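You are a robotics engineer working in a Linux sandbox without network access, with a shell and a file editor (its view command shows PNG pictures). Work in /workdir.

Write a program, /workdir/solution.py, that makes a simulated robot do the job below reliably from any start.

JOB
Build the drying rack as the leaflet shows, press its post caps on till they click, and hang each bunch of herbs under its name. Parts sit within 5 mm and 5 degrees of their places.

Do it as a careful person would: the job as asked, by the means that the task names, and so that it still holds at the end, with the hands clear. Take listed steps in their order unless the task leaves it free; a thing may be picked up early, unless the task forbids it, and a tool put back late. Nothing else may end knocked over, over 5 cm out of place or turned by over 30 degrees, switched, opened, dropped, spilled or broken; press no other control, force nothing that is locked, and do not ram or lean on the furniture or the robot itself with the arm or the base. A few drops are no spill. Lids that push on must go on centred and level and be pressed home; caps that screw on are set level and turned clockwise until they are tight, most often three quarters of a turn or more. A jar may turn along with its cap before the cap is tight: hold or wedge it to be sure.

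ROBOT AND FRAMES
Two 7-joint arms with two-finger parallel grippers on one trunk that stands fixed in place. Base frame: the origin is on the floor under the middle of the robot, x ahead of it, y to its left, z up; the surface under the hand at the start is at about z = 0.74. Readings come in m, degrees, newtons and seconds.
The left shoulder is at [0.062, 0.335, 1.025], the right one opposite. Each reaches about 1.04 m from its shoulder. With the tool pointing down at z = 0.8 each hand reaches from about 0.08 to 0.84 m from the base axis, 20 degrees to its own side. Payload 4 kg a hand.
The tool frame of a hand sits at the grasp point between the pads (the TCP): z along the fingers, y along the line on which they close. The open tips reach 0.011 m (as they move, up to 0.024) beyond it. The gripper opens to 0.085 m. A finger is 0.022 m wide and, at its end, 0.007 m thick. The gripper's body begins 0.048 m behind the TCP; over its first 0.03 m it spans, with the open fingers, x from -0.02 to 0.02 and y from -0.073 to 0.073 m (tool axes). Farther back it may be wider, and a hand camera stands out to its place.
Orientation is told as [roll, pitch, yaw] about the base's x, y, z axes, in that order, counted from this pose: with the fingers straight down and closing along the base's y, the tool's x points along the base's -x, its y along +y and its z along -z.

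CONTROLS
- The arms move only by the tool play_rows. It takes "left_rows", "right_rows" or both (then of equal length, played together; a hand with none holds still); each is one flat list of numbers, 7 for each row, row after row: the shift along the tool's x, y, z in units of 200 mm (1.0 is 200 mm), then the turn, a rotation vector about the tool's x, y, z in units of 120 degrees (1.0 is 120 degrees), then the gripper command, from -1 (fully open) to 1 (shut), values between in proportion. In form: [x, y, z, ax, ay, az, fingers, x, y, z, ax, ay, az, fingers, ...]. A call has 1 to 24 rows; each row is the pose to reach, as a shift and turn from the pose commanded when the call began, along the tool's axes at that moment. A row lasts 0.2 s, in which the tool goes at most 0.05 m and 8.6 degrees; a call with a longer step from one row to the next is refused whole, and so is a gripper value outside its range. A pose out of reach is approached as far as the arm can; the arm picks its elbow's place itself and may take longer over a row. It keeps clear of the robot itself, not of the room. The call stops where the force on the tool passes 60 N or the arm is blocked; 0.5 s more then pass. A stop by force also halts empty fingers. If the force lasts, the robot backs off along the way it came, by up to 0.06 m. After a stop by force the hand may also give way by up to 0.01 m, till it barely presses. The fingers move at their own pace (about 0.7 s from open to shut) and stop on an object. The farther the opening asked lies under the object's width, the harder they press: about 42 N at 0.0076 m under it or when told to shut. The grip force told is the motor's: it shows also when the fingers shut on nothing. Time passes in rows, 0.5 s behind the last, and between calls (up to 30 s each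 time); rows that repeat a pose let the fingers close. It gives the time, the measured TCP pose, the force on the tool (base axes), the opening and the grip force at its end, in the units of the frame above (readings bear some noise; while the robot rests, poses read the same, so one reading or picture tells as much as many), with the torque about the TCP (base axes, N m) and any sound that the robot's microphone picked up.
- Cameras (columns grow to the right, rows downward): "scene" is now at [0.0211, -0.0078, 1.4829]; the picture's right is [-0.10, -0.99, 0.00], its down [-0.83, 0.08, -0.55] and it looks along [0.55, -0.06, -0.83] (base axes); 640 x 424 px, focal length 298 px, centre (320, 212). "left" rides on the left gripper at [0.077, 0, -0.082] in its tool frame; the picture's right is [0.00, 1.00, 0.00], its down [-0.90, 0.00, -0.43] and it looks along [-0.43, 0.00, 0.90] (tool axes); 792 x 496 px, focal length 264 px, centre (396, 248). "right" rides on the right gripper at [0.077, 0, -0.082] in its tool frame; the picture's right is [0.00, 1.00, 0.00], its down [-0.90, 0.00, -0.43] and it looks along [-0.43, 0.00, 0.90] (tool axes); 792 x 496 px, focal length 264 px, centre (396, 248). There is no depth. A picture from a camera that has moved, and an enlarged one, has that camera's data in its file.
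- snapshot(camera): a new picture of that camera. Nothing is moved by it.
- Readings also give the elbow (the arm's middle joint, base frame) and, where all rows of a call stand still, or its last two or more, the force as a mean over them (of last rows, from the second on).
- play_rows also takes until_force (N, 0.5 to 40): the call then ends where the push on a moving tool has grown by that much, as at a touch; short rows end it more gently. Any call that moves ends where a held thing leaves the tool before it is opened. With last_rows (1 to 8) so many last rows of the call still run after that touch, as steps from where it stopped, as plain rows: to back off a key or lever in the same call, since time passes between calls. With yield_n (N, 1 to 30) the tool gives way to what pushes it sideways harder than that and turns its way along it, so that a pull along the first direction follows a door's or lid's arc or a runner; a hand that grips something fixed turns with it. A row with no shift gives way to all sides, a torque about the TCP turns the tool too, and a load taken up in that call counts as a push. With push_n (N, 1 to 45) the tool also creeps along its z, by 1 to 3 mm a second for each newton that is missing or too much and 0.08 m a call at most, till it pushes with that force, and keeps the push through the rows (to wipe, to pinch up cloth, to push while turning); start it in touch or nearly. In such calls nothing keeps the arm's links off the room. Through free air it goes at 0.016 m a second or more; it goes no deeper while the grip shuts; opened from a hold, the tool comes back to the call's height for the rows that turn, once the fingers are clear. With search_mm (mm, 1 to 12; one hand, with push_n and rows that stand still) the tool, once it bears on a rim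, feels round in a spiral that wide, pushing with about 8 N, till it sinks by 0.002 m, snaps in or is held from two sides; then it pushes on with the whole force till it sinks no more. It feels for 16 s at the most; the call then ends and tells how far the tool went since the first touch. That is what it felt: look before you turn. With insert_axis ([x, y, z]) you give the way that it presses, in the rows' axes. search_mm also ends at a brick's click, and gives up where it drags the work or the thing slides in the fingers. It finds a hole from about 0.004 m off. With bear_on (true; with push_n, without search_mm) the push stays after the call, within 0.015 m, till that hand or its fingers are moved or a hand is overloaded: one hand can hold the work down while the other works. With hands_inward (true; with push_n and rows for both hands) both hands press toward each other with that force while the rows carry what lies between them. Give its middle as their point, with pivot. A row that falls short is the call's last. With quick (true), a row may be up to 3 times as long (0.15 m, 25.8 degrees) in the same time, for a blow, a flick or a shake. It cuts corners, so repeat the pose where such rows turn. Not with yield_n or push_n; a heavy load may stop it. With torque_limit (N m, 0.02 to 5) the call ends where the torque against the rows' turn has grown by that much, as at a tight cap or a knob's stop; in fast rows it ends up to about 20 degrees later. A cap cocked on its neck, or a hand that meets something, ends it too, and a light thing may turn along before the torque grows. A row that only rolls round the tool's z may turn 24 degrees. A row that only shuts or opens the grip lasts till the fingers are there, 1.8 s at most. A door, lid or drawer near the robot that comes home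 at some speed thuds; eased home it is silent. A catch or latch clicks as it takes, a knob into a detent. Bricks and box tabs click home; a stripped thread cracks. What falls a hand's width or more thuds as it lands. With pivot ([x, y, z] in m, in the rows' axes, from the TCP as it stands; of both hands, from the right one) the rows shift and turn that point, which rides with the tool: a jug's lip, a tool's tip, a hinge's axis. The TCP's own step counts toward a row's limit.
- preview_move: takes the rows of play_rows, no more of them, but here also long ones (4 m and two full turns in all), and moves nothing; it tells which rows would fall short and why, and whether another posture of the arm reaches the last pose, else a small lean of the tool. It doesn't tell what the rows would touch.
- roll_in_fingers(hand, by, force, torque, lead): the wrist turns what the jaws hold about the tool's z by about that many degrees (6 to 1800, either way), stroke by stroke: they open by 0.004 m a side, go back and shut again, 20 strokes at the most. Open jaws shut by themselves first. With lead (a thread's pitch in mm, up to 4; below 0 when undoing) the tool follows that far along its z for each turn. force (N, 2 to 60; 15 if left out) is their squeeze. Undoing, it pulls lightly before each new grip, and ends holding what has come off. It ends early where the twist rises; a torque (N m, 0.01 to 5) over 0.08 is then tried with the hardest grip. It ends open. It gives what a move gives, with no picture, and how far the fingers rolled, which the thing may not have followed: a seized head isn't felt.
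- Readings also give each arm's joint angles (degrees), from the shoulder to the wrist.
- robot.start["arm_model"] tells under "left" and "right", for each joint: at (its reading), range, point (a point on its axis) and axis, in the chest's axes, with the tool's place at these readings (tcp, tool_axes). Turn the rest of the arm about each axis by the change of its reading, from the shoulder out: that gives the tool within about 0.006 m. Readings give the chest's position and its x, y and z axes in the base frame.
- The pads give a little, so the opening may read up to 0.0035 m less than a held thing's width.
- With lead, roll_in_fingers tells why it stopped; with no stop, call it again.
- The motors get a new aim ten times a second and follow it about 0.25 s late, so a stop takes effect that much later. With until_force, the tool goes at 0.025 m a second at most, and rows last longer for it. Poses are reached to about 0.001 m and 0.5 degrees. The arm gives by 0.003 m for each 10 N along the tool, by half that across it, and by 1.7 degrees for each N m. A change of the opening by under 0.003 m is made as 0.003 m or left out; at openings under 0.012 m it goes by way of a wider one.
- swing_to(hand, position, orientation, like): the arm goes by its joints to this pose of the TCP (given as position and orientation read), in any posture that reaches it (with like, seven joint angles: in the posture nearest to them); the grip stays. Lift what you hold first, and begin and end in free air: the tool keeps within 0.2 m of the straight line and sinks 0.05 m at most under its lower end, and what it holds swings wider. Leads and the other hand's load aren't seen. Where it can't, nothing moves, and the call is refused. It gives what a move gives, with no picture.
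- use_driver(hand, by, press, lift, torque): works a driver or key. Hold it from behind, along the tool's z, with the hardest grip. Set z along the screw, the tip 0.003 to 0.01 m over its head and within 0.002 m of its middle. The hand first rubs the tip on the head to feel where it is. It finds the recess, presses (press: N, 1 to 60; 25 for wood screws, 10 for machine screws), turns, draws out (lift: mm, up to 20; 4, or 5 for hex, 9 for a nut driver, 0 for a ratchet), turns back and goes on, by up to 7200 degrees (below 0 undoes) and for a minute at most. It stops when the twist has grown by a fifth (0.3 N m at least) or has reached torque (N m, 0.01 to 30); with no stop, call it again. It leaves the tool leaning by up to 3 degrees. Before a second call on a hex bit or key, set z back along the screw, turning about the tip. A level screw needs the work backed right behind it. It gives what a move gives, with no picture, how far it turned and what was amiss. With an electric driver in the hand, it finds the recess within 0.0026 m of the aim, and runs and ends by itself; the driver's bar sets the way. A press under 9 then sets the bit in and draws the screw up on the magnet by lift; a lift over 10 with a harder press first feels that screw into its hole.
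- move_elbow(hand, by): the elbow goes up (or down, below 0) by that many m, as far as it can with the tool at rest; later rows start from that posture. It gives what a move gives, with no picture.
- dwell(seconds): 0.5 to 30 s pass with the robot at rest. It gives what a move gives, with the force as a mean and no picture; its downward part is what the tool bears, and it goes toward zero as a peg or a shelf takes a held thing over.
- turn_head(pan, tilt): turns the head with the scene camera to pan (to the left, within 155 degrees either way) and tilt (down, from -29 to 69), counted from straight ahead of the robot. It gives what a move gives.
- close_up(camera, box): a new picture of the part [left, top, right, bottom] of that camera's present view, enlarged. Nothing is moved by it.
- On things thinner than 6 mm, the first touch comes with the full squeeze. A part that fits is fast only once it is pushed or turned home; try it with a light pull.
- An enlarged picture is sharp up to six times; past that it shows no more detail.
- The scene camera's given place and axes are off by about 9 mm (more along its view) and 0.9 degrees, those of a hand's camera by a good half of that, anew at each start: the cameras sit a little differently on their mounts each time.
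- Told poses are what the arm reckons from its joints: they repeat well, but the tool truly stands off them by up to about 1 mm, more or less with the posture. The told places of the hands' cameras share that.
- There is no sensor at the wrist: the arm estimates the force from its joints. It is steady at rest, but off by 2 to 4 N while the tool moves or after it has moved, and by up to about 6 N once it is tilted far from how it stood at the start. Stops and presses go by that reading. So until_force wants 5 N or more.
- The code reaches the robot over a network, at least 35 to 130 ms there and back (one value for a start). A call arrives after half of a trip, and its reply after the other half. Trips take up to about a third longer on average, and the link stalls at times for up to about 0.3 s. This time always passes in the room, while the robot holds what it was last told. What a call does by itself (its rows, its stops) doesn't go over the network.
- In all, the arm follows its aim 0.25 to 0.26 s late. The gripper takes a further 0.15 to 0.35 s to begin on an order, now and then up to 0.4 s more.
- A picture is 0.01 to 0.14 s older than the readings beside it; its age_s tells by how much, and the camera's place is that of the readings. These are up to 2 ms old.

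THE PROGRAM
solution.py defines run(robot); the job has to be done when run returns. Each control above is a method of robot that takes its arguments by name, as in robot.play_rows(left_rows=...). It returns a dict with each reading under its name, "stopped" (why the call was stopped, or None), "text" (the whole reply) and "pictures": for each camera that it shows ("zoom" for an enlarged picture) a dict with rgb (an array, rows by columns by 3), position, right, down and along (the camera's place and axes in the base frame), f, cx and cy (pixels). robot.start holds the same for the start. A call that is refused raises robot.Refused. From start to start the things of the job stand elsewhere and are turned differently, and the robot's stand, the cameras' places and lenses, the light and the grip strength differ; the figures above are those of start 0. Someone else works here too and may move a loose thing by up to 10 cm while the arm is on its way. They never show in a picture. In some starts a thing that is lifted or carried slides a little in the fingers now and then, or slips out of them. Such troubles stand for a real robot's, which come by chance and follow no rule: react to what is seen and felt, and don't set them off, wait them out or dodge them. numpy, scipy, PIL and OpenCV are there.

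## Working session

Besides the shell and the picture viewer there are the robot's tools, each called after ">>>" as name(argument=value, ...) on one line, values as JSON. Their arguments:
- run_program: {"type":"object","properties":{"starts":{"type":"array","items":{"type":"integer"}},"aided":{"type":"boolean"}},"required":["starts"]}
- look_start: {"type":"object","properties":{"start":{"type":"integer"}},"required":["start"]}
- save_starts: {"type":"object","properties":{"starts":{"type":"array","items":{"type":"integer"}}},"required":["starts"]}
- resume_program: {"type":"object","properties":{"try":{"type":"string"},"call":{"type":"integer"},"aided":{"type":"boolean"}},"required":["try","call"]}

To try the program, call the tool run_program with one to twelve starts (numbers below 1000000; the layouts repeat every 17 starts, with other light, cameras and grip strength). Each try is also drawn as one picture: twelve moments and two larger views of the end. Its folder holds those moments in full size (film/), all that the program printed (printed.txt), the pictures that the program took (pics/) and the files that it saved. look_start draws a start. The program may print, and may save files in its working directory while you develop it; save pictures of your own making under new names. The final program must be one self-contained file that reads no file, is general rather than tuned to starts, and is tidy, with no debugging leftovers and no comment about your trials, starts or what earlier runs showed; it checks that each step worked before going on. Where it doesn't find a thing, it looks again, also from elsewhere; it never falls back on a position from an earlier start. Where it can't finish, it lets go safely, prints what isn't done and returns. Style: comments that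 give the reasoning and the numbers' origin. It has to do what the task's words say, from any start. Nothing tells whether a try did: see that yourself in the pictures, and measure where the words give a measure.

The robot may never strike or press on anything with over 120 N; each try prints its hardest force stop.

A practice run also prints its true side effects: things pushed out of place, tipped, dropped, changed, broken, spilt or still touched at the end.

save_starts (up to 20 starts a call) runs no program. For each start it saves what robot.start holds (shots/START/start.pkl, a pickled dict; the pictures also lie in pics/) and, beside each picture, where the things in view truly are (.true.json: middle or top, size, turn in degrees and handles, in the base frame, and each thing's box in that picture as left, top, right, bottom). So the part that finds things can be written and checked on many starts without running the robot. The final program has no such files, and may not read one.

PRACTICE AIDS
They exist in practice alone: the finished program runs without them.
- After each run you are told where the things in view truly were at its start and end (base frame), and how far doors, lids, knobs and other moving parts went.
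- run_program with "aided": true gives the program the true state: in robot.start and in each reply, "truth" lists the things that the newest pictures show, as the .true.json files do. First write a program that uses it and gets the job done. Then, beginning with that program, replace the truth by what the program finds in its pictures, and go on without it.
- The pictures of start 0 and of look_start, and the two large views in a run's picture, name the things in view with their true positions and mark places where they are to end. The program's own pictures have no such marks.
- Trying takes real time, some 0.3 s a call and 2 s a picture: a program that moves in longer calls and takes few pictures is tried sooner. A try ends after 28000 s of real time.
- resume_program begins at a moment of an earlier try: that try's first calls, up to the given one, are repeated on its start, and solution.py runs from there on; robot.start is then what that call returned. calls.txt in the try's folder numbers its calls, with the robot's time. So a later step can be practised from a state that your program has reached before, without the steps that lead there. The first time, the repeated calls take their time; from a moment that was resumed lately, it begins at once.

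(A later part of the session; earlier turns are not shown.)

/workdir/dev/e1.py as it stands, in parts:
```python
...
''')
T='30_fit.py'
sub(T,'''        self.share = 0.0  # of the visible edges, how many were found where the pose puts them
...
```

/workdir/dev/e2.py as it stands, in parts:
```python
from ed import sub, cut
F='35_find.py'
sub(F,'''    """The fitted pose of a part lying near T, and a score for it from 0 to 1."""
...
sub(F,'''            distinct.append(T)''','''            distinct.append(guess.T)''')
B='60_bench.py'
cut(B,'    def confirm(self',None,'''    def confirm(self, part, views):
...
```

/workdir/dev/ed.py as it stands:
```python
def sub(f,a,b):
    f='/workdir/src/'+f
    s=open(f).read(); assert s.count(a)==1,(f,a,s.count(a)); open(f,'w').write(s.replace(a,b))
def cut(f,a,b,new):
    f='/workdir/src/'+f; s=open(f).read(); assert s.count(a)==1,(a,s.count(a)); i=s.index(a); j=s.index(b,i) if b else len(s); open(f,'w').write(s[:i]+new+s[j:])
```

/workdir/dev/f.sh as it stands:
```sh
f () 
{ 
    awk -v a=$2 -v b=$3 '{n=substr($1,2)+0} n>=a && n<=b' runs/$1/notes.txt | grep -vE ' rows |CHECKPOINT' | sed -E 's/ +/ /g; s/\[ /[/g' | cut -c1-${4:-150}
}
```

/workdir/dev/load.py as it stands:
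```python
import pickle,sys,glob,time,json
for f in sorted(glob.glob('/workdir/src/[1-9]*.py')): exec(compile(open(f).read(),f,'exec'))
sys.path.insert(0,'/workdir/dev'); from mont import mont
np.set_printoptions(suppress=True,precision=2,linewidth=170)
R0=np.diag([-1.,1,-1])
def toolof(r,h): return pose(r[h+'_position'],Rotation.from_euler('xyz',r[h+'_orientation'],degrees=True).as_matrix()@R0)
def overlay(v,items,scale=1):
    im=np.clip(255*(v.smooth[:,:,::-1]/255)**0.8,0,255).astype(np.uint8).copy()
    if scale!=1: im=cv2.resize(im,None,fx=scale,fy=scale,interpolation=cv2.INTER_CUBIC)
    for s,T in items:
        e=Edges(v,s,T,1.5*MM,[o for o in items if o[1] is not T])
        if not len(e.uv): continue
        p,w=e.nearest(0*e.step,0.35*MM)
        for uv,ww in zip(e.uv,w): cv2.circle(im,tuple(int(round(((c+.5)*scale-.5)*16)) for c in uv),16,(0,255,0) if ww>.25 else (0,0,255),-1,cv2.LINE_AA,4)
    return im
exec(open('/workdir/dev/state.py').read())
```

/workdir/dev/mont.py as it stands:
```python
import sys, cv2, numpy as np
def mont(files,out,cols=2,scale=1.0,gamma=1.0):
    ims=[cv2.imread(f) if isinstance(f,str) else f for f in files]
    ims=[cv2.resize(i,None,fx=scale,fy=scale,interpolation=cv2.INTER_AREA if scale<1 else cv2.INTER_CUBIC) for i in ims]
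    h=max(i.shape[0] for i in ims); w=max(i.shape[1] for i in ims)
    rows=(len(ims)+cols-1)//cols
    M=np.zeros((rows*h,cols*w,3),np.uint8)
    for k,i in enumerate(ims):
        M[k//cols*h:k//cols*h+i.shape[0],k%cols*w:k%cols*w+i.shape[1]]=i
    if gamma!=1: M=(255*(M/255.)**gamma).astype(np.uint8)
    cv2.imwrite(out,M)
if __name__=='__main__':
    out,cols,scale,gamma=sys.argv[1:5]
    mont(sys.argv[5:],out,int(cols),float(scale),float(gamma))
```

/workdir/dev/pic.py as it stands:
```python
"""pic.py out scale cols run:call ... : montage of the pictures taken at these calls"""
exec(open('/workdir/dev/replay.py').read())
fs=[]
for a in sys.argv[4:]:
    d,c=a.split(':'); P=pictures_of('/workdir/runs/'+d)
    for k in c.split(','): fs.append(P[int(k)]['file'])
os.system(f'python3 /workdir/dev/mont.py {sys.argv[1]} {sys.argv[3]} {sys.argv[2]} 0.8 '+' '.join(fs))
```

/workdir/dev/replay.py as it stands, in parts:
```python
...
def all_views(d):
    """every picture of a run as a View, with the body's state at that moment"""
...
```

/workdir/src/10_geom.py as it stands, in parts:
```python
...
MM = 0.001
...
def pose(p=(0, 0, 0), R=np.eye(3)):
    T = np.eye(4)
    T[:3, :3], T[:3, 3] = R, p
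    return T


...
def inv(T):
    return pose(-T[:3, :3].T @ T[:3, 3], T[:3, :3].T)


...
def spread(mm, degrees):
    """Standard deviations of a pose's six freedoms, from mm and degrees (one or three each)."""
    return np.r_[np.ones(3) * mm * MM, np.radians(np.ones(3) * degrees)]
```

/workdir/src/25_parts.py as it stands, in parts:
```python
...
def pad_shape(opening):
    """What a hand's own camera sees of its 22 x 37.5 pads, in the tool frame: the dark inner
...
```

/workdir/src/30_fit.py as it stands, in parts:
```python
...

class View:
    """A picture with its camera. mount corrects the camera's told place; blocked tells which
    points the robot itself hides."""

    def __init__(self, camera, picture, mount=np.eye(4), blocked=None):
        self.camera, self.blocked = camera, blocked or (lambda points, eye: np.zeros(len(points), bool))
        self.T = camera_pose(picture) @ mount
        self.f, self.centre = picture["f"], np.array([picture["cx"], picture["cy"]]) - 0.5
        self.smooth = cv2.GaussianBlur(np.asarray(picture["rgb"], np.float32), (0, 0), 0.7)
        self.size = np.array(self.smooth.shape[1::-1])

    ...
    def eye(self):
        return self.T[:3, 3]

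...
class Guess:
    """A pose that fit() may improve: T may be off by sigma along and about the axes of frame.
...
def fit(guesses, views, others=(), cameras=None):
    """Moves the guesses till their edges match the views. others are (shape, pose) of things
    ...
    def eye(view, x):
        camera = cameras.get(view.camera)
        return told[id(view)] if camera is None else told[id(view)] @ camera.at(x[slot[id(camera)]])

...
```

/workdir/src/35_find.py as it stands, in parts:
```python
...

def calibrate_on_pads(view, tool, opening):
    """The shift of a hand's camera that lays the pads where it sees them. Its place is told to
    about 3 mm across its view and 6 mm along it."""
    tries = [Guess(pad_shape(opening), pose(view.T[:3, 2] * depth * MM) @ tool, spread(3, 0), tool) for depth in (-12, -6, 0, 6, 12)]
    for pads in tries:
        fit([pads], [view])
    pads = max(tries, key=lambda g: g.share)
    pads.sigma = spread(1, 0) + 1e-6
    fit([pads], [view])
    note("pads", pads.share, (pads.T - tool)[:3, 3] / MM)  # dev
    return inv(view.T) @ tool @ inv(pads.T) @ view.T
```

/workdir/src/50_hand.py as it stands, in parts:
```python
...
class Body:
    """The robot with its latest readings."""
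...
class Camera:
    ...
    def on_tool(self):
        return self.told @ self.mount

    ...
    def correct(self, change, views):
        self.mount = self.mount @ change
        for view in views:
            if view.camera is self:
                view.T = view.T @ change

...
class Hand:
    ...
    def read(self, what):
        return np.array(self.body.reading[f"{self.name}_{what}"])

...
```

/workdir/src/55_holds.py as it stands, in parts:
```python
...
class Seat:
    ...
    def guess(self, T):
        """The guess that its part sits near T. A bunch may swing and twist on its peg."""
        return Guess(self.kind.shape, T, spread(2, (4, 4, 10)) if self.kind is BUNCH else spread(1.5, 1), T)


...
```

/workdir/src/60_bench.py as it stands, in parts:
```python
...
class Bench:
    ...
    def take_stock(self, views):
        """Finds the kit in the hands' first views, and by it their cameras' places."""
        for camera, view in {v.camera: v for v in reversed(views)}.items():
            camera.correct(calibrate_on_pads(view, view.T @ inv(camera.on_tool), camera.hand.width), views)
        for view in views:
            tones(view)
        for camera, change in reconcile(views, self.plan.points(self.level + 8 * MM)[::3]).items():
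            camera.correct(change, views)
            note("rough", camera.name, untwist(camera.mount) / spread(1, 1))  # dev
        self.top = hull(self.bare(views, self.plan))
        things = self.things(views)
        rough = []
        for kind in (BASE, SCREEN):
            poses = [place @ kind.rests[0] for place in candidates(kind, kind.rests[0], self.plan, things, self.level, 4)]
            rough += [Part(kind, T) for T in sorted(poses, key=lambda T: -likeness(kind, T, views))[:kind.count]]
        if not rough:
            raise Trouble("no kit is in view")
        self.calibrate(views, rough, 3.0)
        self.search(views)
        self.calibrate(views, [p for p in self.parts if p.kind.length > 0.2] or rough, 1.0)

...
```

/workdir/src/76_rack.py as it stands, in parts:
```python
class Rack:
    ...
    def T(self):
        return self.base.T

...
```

```bash
cd /workdir; . dev/f.sh; f 018_start4 0 17 170 | grep -E "camera|pads|rough"; python3 - <<'E'
exec(open('/workdir/dev/replay.py').read())
s,L=pickle.load(open('runs/018_start3/log.pkl','rb'))
for i in (34,35,36,43,44,45,53,54):
    n,kw,r=L[i-1]; h='left' if 'left_rows' in kw else 'right'
    print(i,n,h,len(kw.get(h+'_rows',[]))//7,r.get(h+'_position'),r.get(h+'_orientation'),r.get(h+'_wrist_force'),r.get(h+'_width'),r.get('stopped'))
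s,L=pickle.load(open('runs/018_start1/log.pkl','rb')); print({k:v for k,v in L[386][2].items() if not k.startswith(('left','right','chest'))})
E
python3 dev/pic.py /tmp/a.png 0.55 3 018_start4:4,6,9,13 018_start3:33,38
```

```text
[13 22s] pads 0.5 [8.2 3.14 -3.75]
[13 22s] pads 0.61 [-3.55 1.56 5.75]
[13 22s] rough right [-2.17 1.17 6.57 0.27 0.24 -0.35]
[13 22s] rough left [-5.62 -6.98 -6.39 -0.63 1.12 -0.39]
[13 22s] camera right [-2.57 1.07 6.33 0.22 0.28 -0.32] [0.57 0.64 0.44]
[13 22s] camera left [-5.8 -7.15 -5.95 -0.76 1.43 -0.16] [0.57 0.64 0.44]
[13 22s] camera right [-3.01 0.97 5.5 0.22 0.31 -0.35] [0.62 0.48 0.53 0.55 0.56 0.39]
[13 22s] camera left [-6.62 -6.95 -5.02 -0.79 1.62 -0.34] [0.62 0.48 0.53 0.55 0.56 0.39]
34 play_rows right 6 [0.5354, -0.0769, 0.7995] [0.1, 0.1, -91.0] [-0.7, 0.4, 1.0] 0.0363 None
35 play_rows right 10 [0.5357, -0.0767, 0.7767] [0.4, 0.2, -91.1] [-0.6, -0.6, 2.3] 0.0363 stopped in row 10 (right hand): the force on the tool changed by as much as was asked; the commanded pose now lies on the row's line, as far along as the tool got
36 play_rows right 1 [0.5357, -0.0767, 0.7767] [0.3, 0.2, -91.2] [-0.6, -0.7, 2.3] 0.0363 None
43 play_rows left 6 [0.5364, -0.0701, 0.8002] [0.0, -7.6, -91.0] [0.2, 0.0, 0.8] 0.0359 None
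44 play_rows left 10 [0.5362, -0.0728, 0.7777] [0.4, -7.6, -90.9] [0.5, -0.8, 1.3] 0.0359 stopped in row 10 (left hand): the force on the tool changed by as much as was asked; the commanded pose now lies on the row's line, as far along as the tool got
45 play_rows left 1 [0.5354, -0.0728, 0.7777] [0.3, -7.6, -90.9] [0.7, -1.0, 0.8] 0.0359 None
53 play_rows right 10 [0.536, -0.0802, 0.7772] [0.5, 7.3, -91.1] [-1.9, 1.0, 1.0] 0.0363 stopped in row 10 (right hand): the force on the tool changed by as much as was asked; the commanded pose now lies on the row's line, as far along as the tool got
54 play_rows right 1 [0.5361, -0.0803, 0.7774] [-0.1, 7.3, -91.2] [-1.3, 0.4, 1.2] 0.0363 None
{'stopped': None, 'text': "time: 744.0\nleft_position: [0.5844, 0.088, 1.0277]\nleft_orientation: [0.4, -54.3, -53.9]\nleft_wrist_force: [0.5, 3.1, 17.9]\nleft_wrist_torque: [-0.24, -0.12, -0.26]\nleft_width: 0.0221\nleft_finger_force: 30.1\nleft_joint angles: [0.4, 20.5, -7.2, 112.1, -82.8, 34.4, -64.9]\nleft_elbow: [0.2062, 0.3339, 1.4191]\nright_position: [0.5227, -0.0519, 1.096]\nright_orientation: [1.0, -62.9, 58.7]\nright_wrist_force: [7.3, -1.5, -0.8]\nright_wrist_torque: [-0.11, 0.35, 0.83]\nright_width: 0.0851\nright_finger_force: 0.1\nright_joint angles: [-14.8, 13.4, -25.8, 117.3, -86.9, 38.8, -60.7]\nright_elbow: [0.15, -0.36, 1.4351]\nleft joints allow a turn about the tool's z of: [360.0, -110.0]\nchest position: [-0.0002, -0.0, 1.0245]\nchest axes: [[1.0, 0.0, 0.0003], [0.0, 1.0, 0.0], [-0.0003, 0.0, 1.0]]\nhead pan, tilt: [-0.1, 50.1]\nheard: snap", 'time': 744.0, 'head pan, tilt': [-0.1, 50.1], 'heard': 'snap', 'pictures': {}}Traceback (most recent call last):
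  File "/workdir/dev/pic.py", line 6, in <module>
    for k in c.split(','): fs.append(P[int(k)]['file'])
                                     ~^^^^^^^^
KeyError: 4
```

```bash
cd /workdir; ls runs/018_start4/pics/*.png | head -9; python3 dev/pic.py /tmp/b.png 0.8 2 018_start3:33,38; python3 dev/mont.py /tmp/a.png 2 0.7 1 $(ls runs/018_start4/pics/*.png | sed -n '5,8p')
```

```text
runs/018_start4/pics/000_left.png
runs/018_start4/pics/000_right.png
runs/018_start4/pics/000_scene.png
runs/018_start4/pics/002_scene.png
runs/018_start4/pics/005_right.png
runs/018_start4/pics/008_left.png
runs/018_start4/pics/012_right.png
runs/018_start4/pics/016_left.png
runs/018_start4/pics/020_right.png
```

View /tmp/b.png

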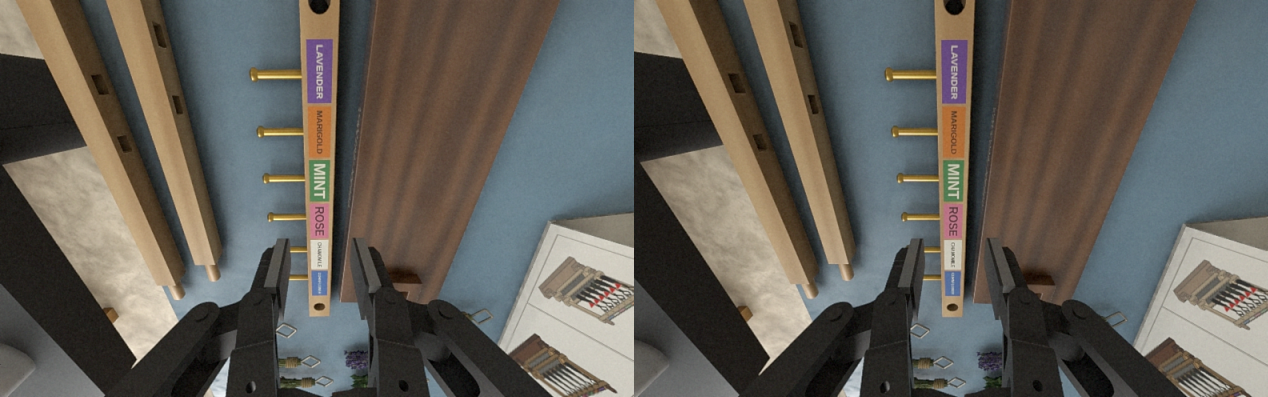

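View /tmp/a.png

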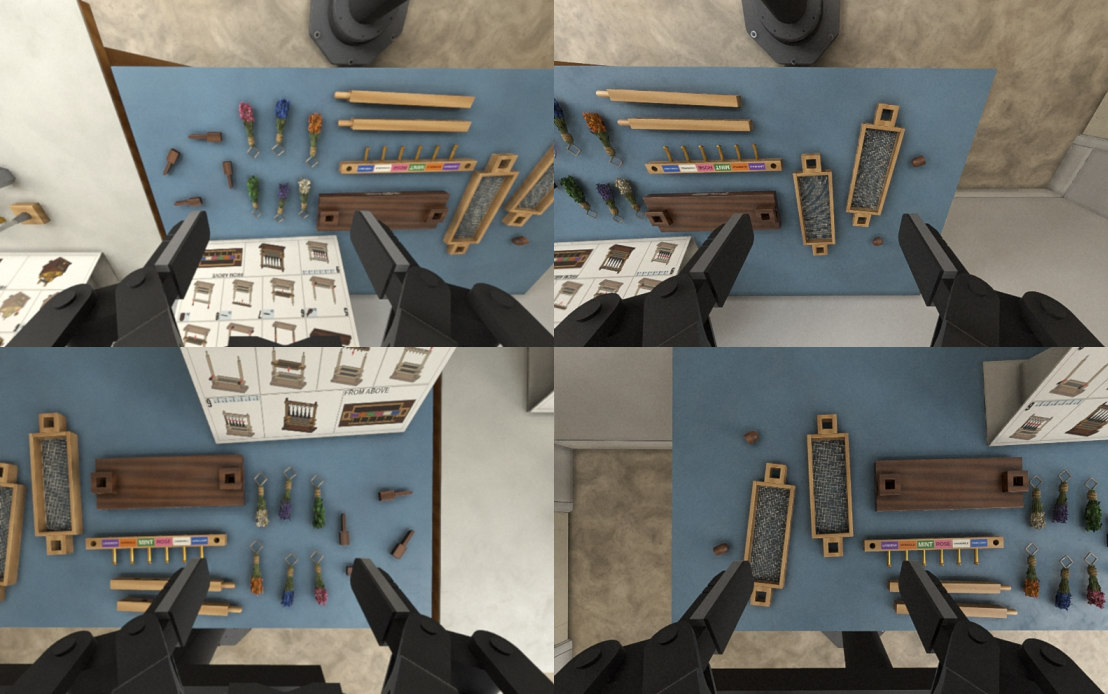

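```bash
cd /workdir; cat dev/t_pad.py dev/pad.py dev/t_sv.py; grep -h "pads\|camera " runs/01[78]*/notes.txt | sed -E 's/ +/ /g; s/\[ /[/g' | awk '/pads/ {printf "%s ", $0; next} {n++; if (n%4==3) printf "| %s", substr($0, index($0,"camera")); if (n%4==0) print " |", substr($0,index($0,"camera"),48)}' | sed -E 's/\[[0-9]+ [0-9]+s\] //g'
```

```text
exec(open('/workdir/dev/load.py').read())
L=pickle.load(open('/workdir/runs/004_start3/log.pkl','rb')); d,m,Ts,cams=pickle.load(open('/workdir/dev/ba.pkl','rb'))
for i in (0,2,8,17,21,25,29,37):
    l=L[i]; h=l['cam']; M=m[h=='right']; v=View(h,l['pic'],M); c,sh=calibrate_on_pads(v,toolof(l['read'],h),l['read'][h+'_width']); print(i,h,c[:3,3]*1000,round(sh,2))
out=[]
for i in range(37):
    s=pickle.load(open(f'/workdir/shots/{i}/start.pkl','rb'))
    for h in('left','right'):
        v=View(h,s['pictures'][h]); c,sh=calibrate_on_pads(v,toolof(s,h),s[h+'_width']); out.append(np.r_[c[:3,3]*1000,sh])
out=np.array(out); print(out.mean(0),out.std(0),out.min(0),out.max(0)); print(np.sort(out[:,3])[:10])
exec(open('/workdir/dev/ba.py').read().split("if __name__")[0])
d,m,Ts,cams=pickle.load(open('/workdir/dev/ba.pkl','rb'))
ims=[]
for i,h in ((21,0),(29,1),(39,1)):
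    v=view(i,m[h]); y=v.opening/2/MM; z=tip_reach(v.opening)/MM; print(y,z)
    s=Shape()
    for k in(-1,1): s.box((-11,k*y,z-37.5),(11,k*(y+7),z))
    s.done(); a,b=s.edges(apply(inv(v.tool),v.eye))
    im=cv2.resize((255*(v.rgb[:,:,::-1]/255.)**0.6).astype(np.uint8),None,fx=4,fy=4,interpolation=cv2.INTER_CUBIC)
    for p,q in zip(a,b):
        for t in np.linspace(0,1,12):
            uv=(v.project(apply(v.tool,p+t*(q-p)))[0]+.5)*4; cv2.circle(im,tuple(uv.astype(int)),1,(0,255,255),-1)
    ims.append(im[280*4:430*4,200*4:600*4])
mont(ims,'/workdir/pics/m.png',1,1)
exec(open('/workdir/dev/replay.py').read())
ims=[]
for d in sorted(glob.glob('/workdir/runs/010_*')):
    body,V=all_views(d); print(d,open(d+'/notes.txt').readline().strip())
    H=V[1:5]
    for v in H[:2]:
        m=calibrate_on_pads(v,v.tool,v.width)
        for u in H:
            if u.camera is v.camera: u.T=u.T@m
    plan=Plan((0.2,-0.75),(1.2,0.75),3*MM); t=time.time()
    P=plan.points(0.752)
    th=np.nan_to_num(colours(H,P,of='things'),nan=0.5).reshape(plan.shape)
    to=np.nan_to_num(colours(H,P)).reshape(plan.shape+(3,)); print(time.time()-t)
    ims.append(np.dstack([th,np.clip(0.5+to[...,0]/2,0,1),np.clip(to[...,1],0,1)])[::-1,::-1]*255)
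mont([i.astype(np.uint8).copy() for i in ims],'/workdir/pics/m.png',3,1.2,1)
pads 1.0 [2.69 -2.77 -4.69] pads 1.0 [0.89 3.36 5.23] | camera right [-3.48 -2.75 4.47 0.22 0.01 0.03] [0.76 0.72 0.82 0.86 0.74 0.79] | camera left [2.62 -1.15 -5.45 -0.23 0.37 0.28] [
pads 0.91 [2.99 -4.93 -3.4 ] pads 0.76 [-0.15 -4.29 -11.17] | camera right [4.06 3.99 -8.55 -0.1 0.19 -0.09] [0.86 0.79 0.78 0.82 0.89 0.88] | camera left [4.37 -2.21 -6.36 -0.09 0.03 0.23] [
pads 0.6 [-6.75 2.38 5.39] pads 0.57 [-2.26 -1.12 -2.2 ] | camera right [2.26 2.96 -0.24 0.05 -0.44 0.04] [0.78 0.69 0.79 0.85 0.64 0.72] | camera left [-1.98 4. 6.95 0.24 -0.04 0.48] [0.7
pads 0.87 [2.32 0.53 -12.01] pads 1.0 [2.53 1.95 -5.7 ] | camera right [-3.18 0.99 -6. 0.31 0.48 -0.33] [0.62 0.59 0.61 0.73 0.72 0.58] | camera left [0.17 3.65 -12.55 0.51 -0.16 -0.06] 
pads 0.91 [2.96 -4.94 -3.44] pads 0.73 [-0.12 -4.35 -11.82] | camera right [4.07 4.21 -8.85 -0.07 0.2 -0.09] [0.83 0.79 0.78 0.83 0.91 0.89] | camera left [4.43 -2.14 -6.64 -0.09 0. 0.21] [0.
pads 1.0 [3.9 4.08 -9.74] pads 0.57 [-7.85 -1.79 10.85] | camera right [1.09 1.98 13.48 0.08 0.46 0.21] [0.78 0.64 0.78 0.86 0.87 0.76] | camera left [-3.47 0.83 -11.17 0.19 -0.36 -0.12]
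pads 0.59 [-6.63 1.3 6.76] pads 0.92 [4.79 2.64 4.2 ] | camera right [-2.42 -6.71 1.88 0.08 0.23 0.44] [0.81 0.76 0.77 0.81 0.85 0.69] | camera left [0.23 2.16 8.54 -0.29 -0.28 0.87] [0
pads 0.5 [8.2 3.14 -3.75] pads 0.61 [-3.55 1.56 5.75] | camera right [-3.01 0.97 5.5 0.22 0.31 -0.35] [0.62 0.48 0.53 0.55 0.56 0.39] | camera left [-6.62 -6.95 -5.02 -0.79 1.62 -0.34]
```

```bash
cd /workdir; cat > dev/t_pad2.py <<'E'
exec(open('/workdir/dev/replay.py').read())
ims=[]
for a in sys.argv[1:]:
    d,k=a.split(':'); body,V=all_views('runs/'+d); v=V[int(k)]
    m=calibrate_on_pads(v,v.tool,v.width); v.T=v.T@m; v.blocked=lambda p,e: np.zeros(len(p),bool)
    v.smooth=255*(v.smooth/255)**0.6
    ims.append(overlay(v,[(pad_shape(v.width),v.tool)],3)[270*3:420*3,190*3:600*3])
mont(ims,'/tmp/a.png',1,1)
E
python3 dev/t_pad2.py 018_start4:2 018_start4:1 017_start0:1
```

```text
pads 0.5 [ 8.2   3.14 -3.75]
pads 0.61 [-3.55  1.56  5.75]
pads 1.0 [0.89 3.36 5.23]
```

View /tmp/a.png

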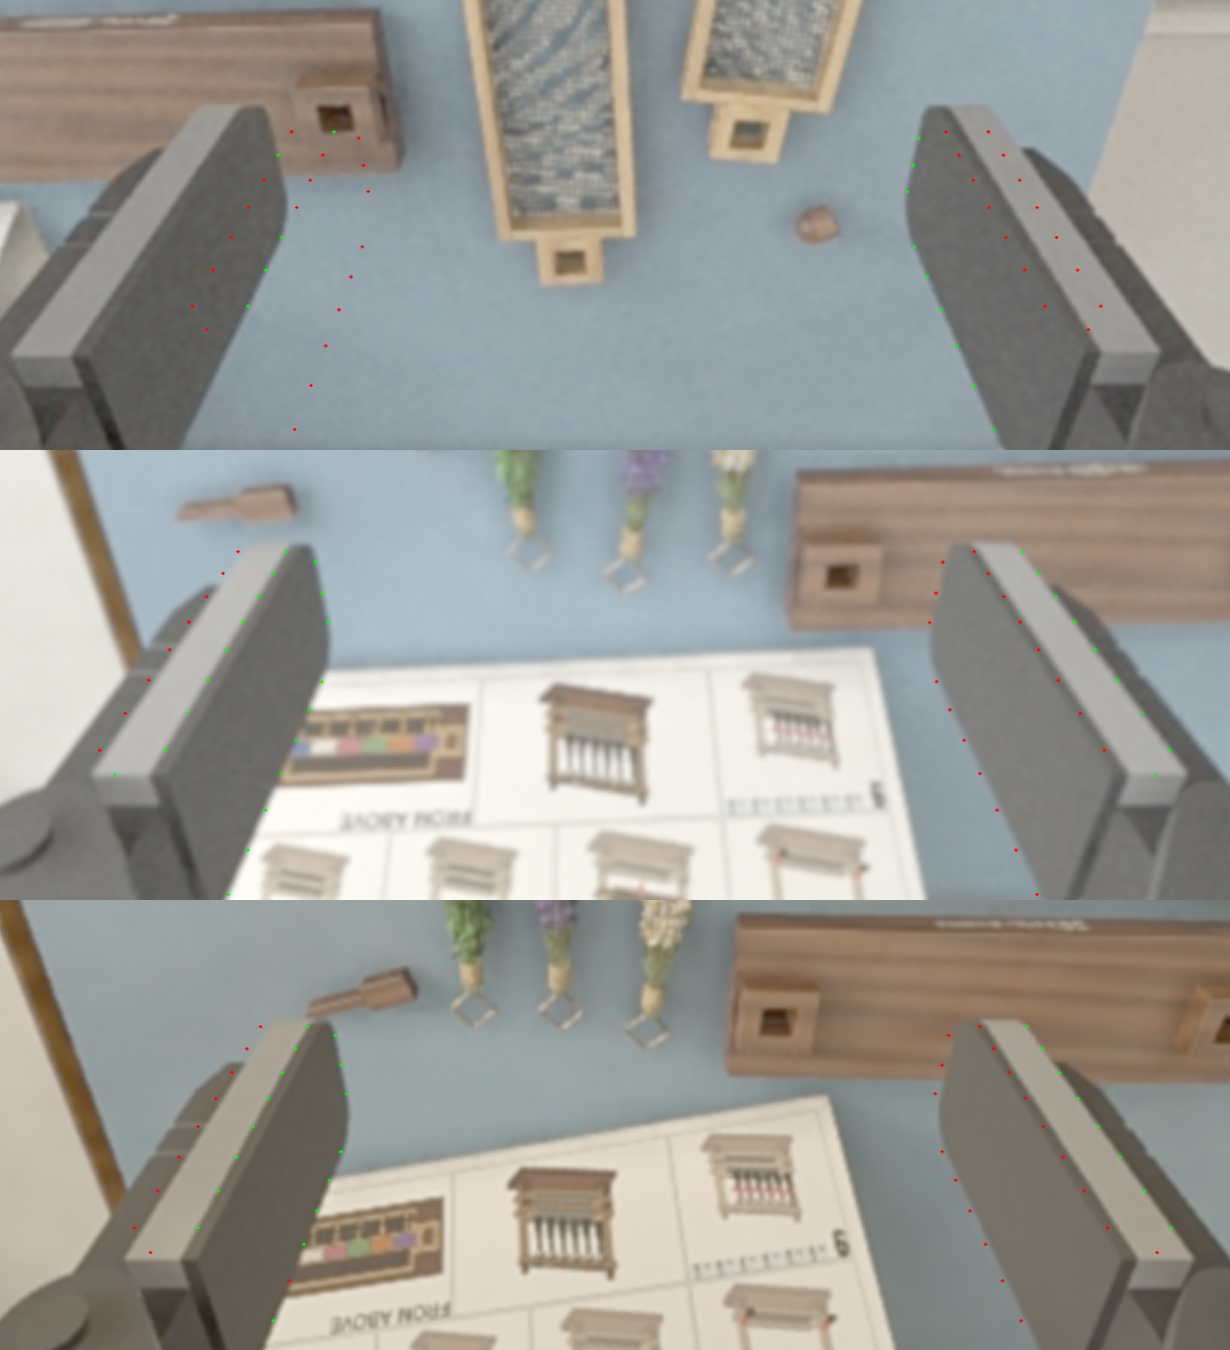

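```bash
cd /workdir/dev; cat > e3.py <<'E'
from ed import sub, cut
F='35_find.py'
cut(F,'def calibrate_on_pads',None,'''def calibrate_on_pads(camera, views):
    """The shift of a hand's camera that lays the open pads where it sees them. Its place is told to
    about 3 mm across its view and 6 mm along it."""
    views = [copy.copy(view) for view in views if view.camera is camera]
    for view in views:
        view.T, view.blocked = camera.on_tool, unblocked
    shape, origin = pad_shape(camera.hand.width), np.eye(4)
    shifts = itertools.product((-5, 0, 5), (-5, 0, 5), (-14, -7, 0, 7, 14))
    tries = [Guess(shape, pose(camera.on_tool[:3, :3] @ s * MM), spread(2.5, 0), origin) for s in shifts]
    for pads in tries:
        fit([pads], views)
    pads = Guess(shape, max(tries, key=lambda guess: guess.score).T, spread(1, 0), origin)
    fit([pads], views)
    note("pads", pads.share, pads.shown, pads.T[:3, 3] / MM)  # dev
    return inv(camera.on_tool) @ inv(pads.T) @ camera.on_tool


''')
T='30_fit.py'
sub(T,'''class View:
''','''def unblocked(points, eye):
    return np.zeros(len(points), bool)


class View:
''')
sub(T,'''mount=np.eye(4), blocked=None):
        self.camera, self.blocked = camera, blocked or (lambda points, eye: np.zeros(len(points), bool))''','''mount=np.eye(4), blocked=unblocked):
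        self.camera, self.blocked = camera, blocked''')
sub('60_bench.py','''        for camera, view in {v.camera: v for v in reversed(views)}.items():
            camera.correct(calibrate_on_pads(view, view.T @ inv(camera.on_tool), camera.hand.width), views)
''','''        for hand in self.body.hands:
            hand.camera.correct(calibrate_on_pads(hand.camera, views), views)
''')
E
python3 e3.py; cd ..; cat > dev/t_pad3.py <<'E'
exec(open('/workdir/dev/replay.py').read())
N=[]
def note(*a): N.append(a)
class R:
    def __init__(s,st): s.start=st
for i in range(37):
    b=Body(R(pickle.load(open(f'/workdir/shots/{i}/start.pkl','rb'))))
    for h in b.hands: calibrate_on_pads(h.camera,[h.camera.first])
print(np.sort([n[1] for n in N])); print(np.std([n[3] for n in N],0),np.mean([n[3] for n in N],0))
def note(*a): print(*a)
ims=[]
for d in ('018_start4','017_start0','018_start3'):
    body,V=all_views('runs/'+d); H=V[1:5]
    for h in body.hands:
        for vs in ([v for v in H if v.camera is h.camera][:1],[v for v in H if v.camera is h.camera][1:],H):
            h.body.reading=h.body.robot.start; m=calibrate_on_pads(h.camera,vs)
        v=[v for v in H if v.camera is h.camera][0]; v.T=v.T@m; v.blocked=unblocked; v.smooth=255*(v.smooth/255)**0.6
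        if d=='018_start4': ims.append(overlay(v,[(pad_shape(v.width),v.tool)],3)[290*3:420*3,190*3:600*3])
mont(ims,'/tmp/a.png',1,1)
E
time python3 dev/t_pad3.py
```

```text
[0.54 0.57 0.58 0.58 0.6  0.6  0.61 0.62 0.63 0.63 0.63 0.64 0.64 0.65 0.65 0.65 0.65 0.65 0.66 0.66 0.66 0.67 0.67 0.67 0.67 0.67 0.67 0.67 0.68 0.69 0.69 0.69 0.69
 0.69 0.69 0.69 0.69 0.69 0.7  0.7  0.7  0.7  0.7  0.7  0.7  0.7  0.7  0.7  0.7  0.7  0.7  0.71 0.71 0.71 0.71 0.71 0.71 0.71 0.71 0.72 0.72 0.72 0.72 0.72 0.72 0.72
 0.73 0.73 0.73 0.73 0.73 0.73 0.73 0.74]
[3.61 3.11 6.2 ] [0.64 0.34 0.32]
pads 0.7192982456140351 57 [ 4.72 -2.86 -8.71]
pads 0.6842105263157895 57 [ 4.78 -2.81 -8.67]
pads 0.7105263157894737 114 [ 4.75 -2.83 -8.68]
pads 0.7037037037037037 54 [ 3.9   1.78 -6.13]
pads 0.6666666666666666 54 [ 4.   1.9 -6.2]
pads 0.6851851851851852 108 [ 3.97  1.84 -6.18]
pads 0.660377358490566 53 [-2.36 -3.08  3.51]
pads 0.6415094339622641 53 [-2.23 -3.07  2.82]
pads 0.6886792452830188 106 [-2.29 -3.09  3.35]
pads 0.7037037037037037 54 [-0.49  3.74 -6.31]
pads 0.7037037037037037 54 [-0.32  3.78 -6.43]
pads 0.7037037037037037 108 [-0.4   3.77 -6.38]
pads 0.6428571428571429 56 [ 6.6   1.37 -6.8 ]
pads 0.6491228070175439 57 [ 6.63  1.37 -6.89]
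pads 0.6491228070175439 114 [ 6.6   1.37 -6.82]
pads 0.6226415094339622 53 [-5.08  2.55 -3.87]
pads 0.6296296296296297 54 [-5.04  2.54 -3.86]
pads 0.6226415094339622 106 [-5.05  2.54 -3.85]
real	0m43.919s
user	0m47.705s
sys	0m0.802s
```

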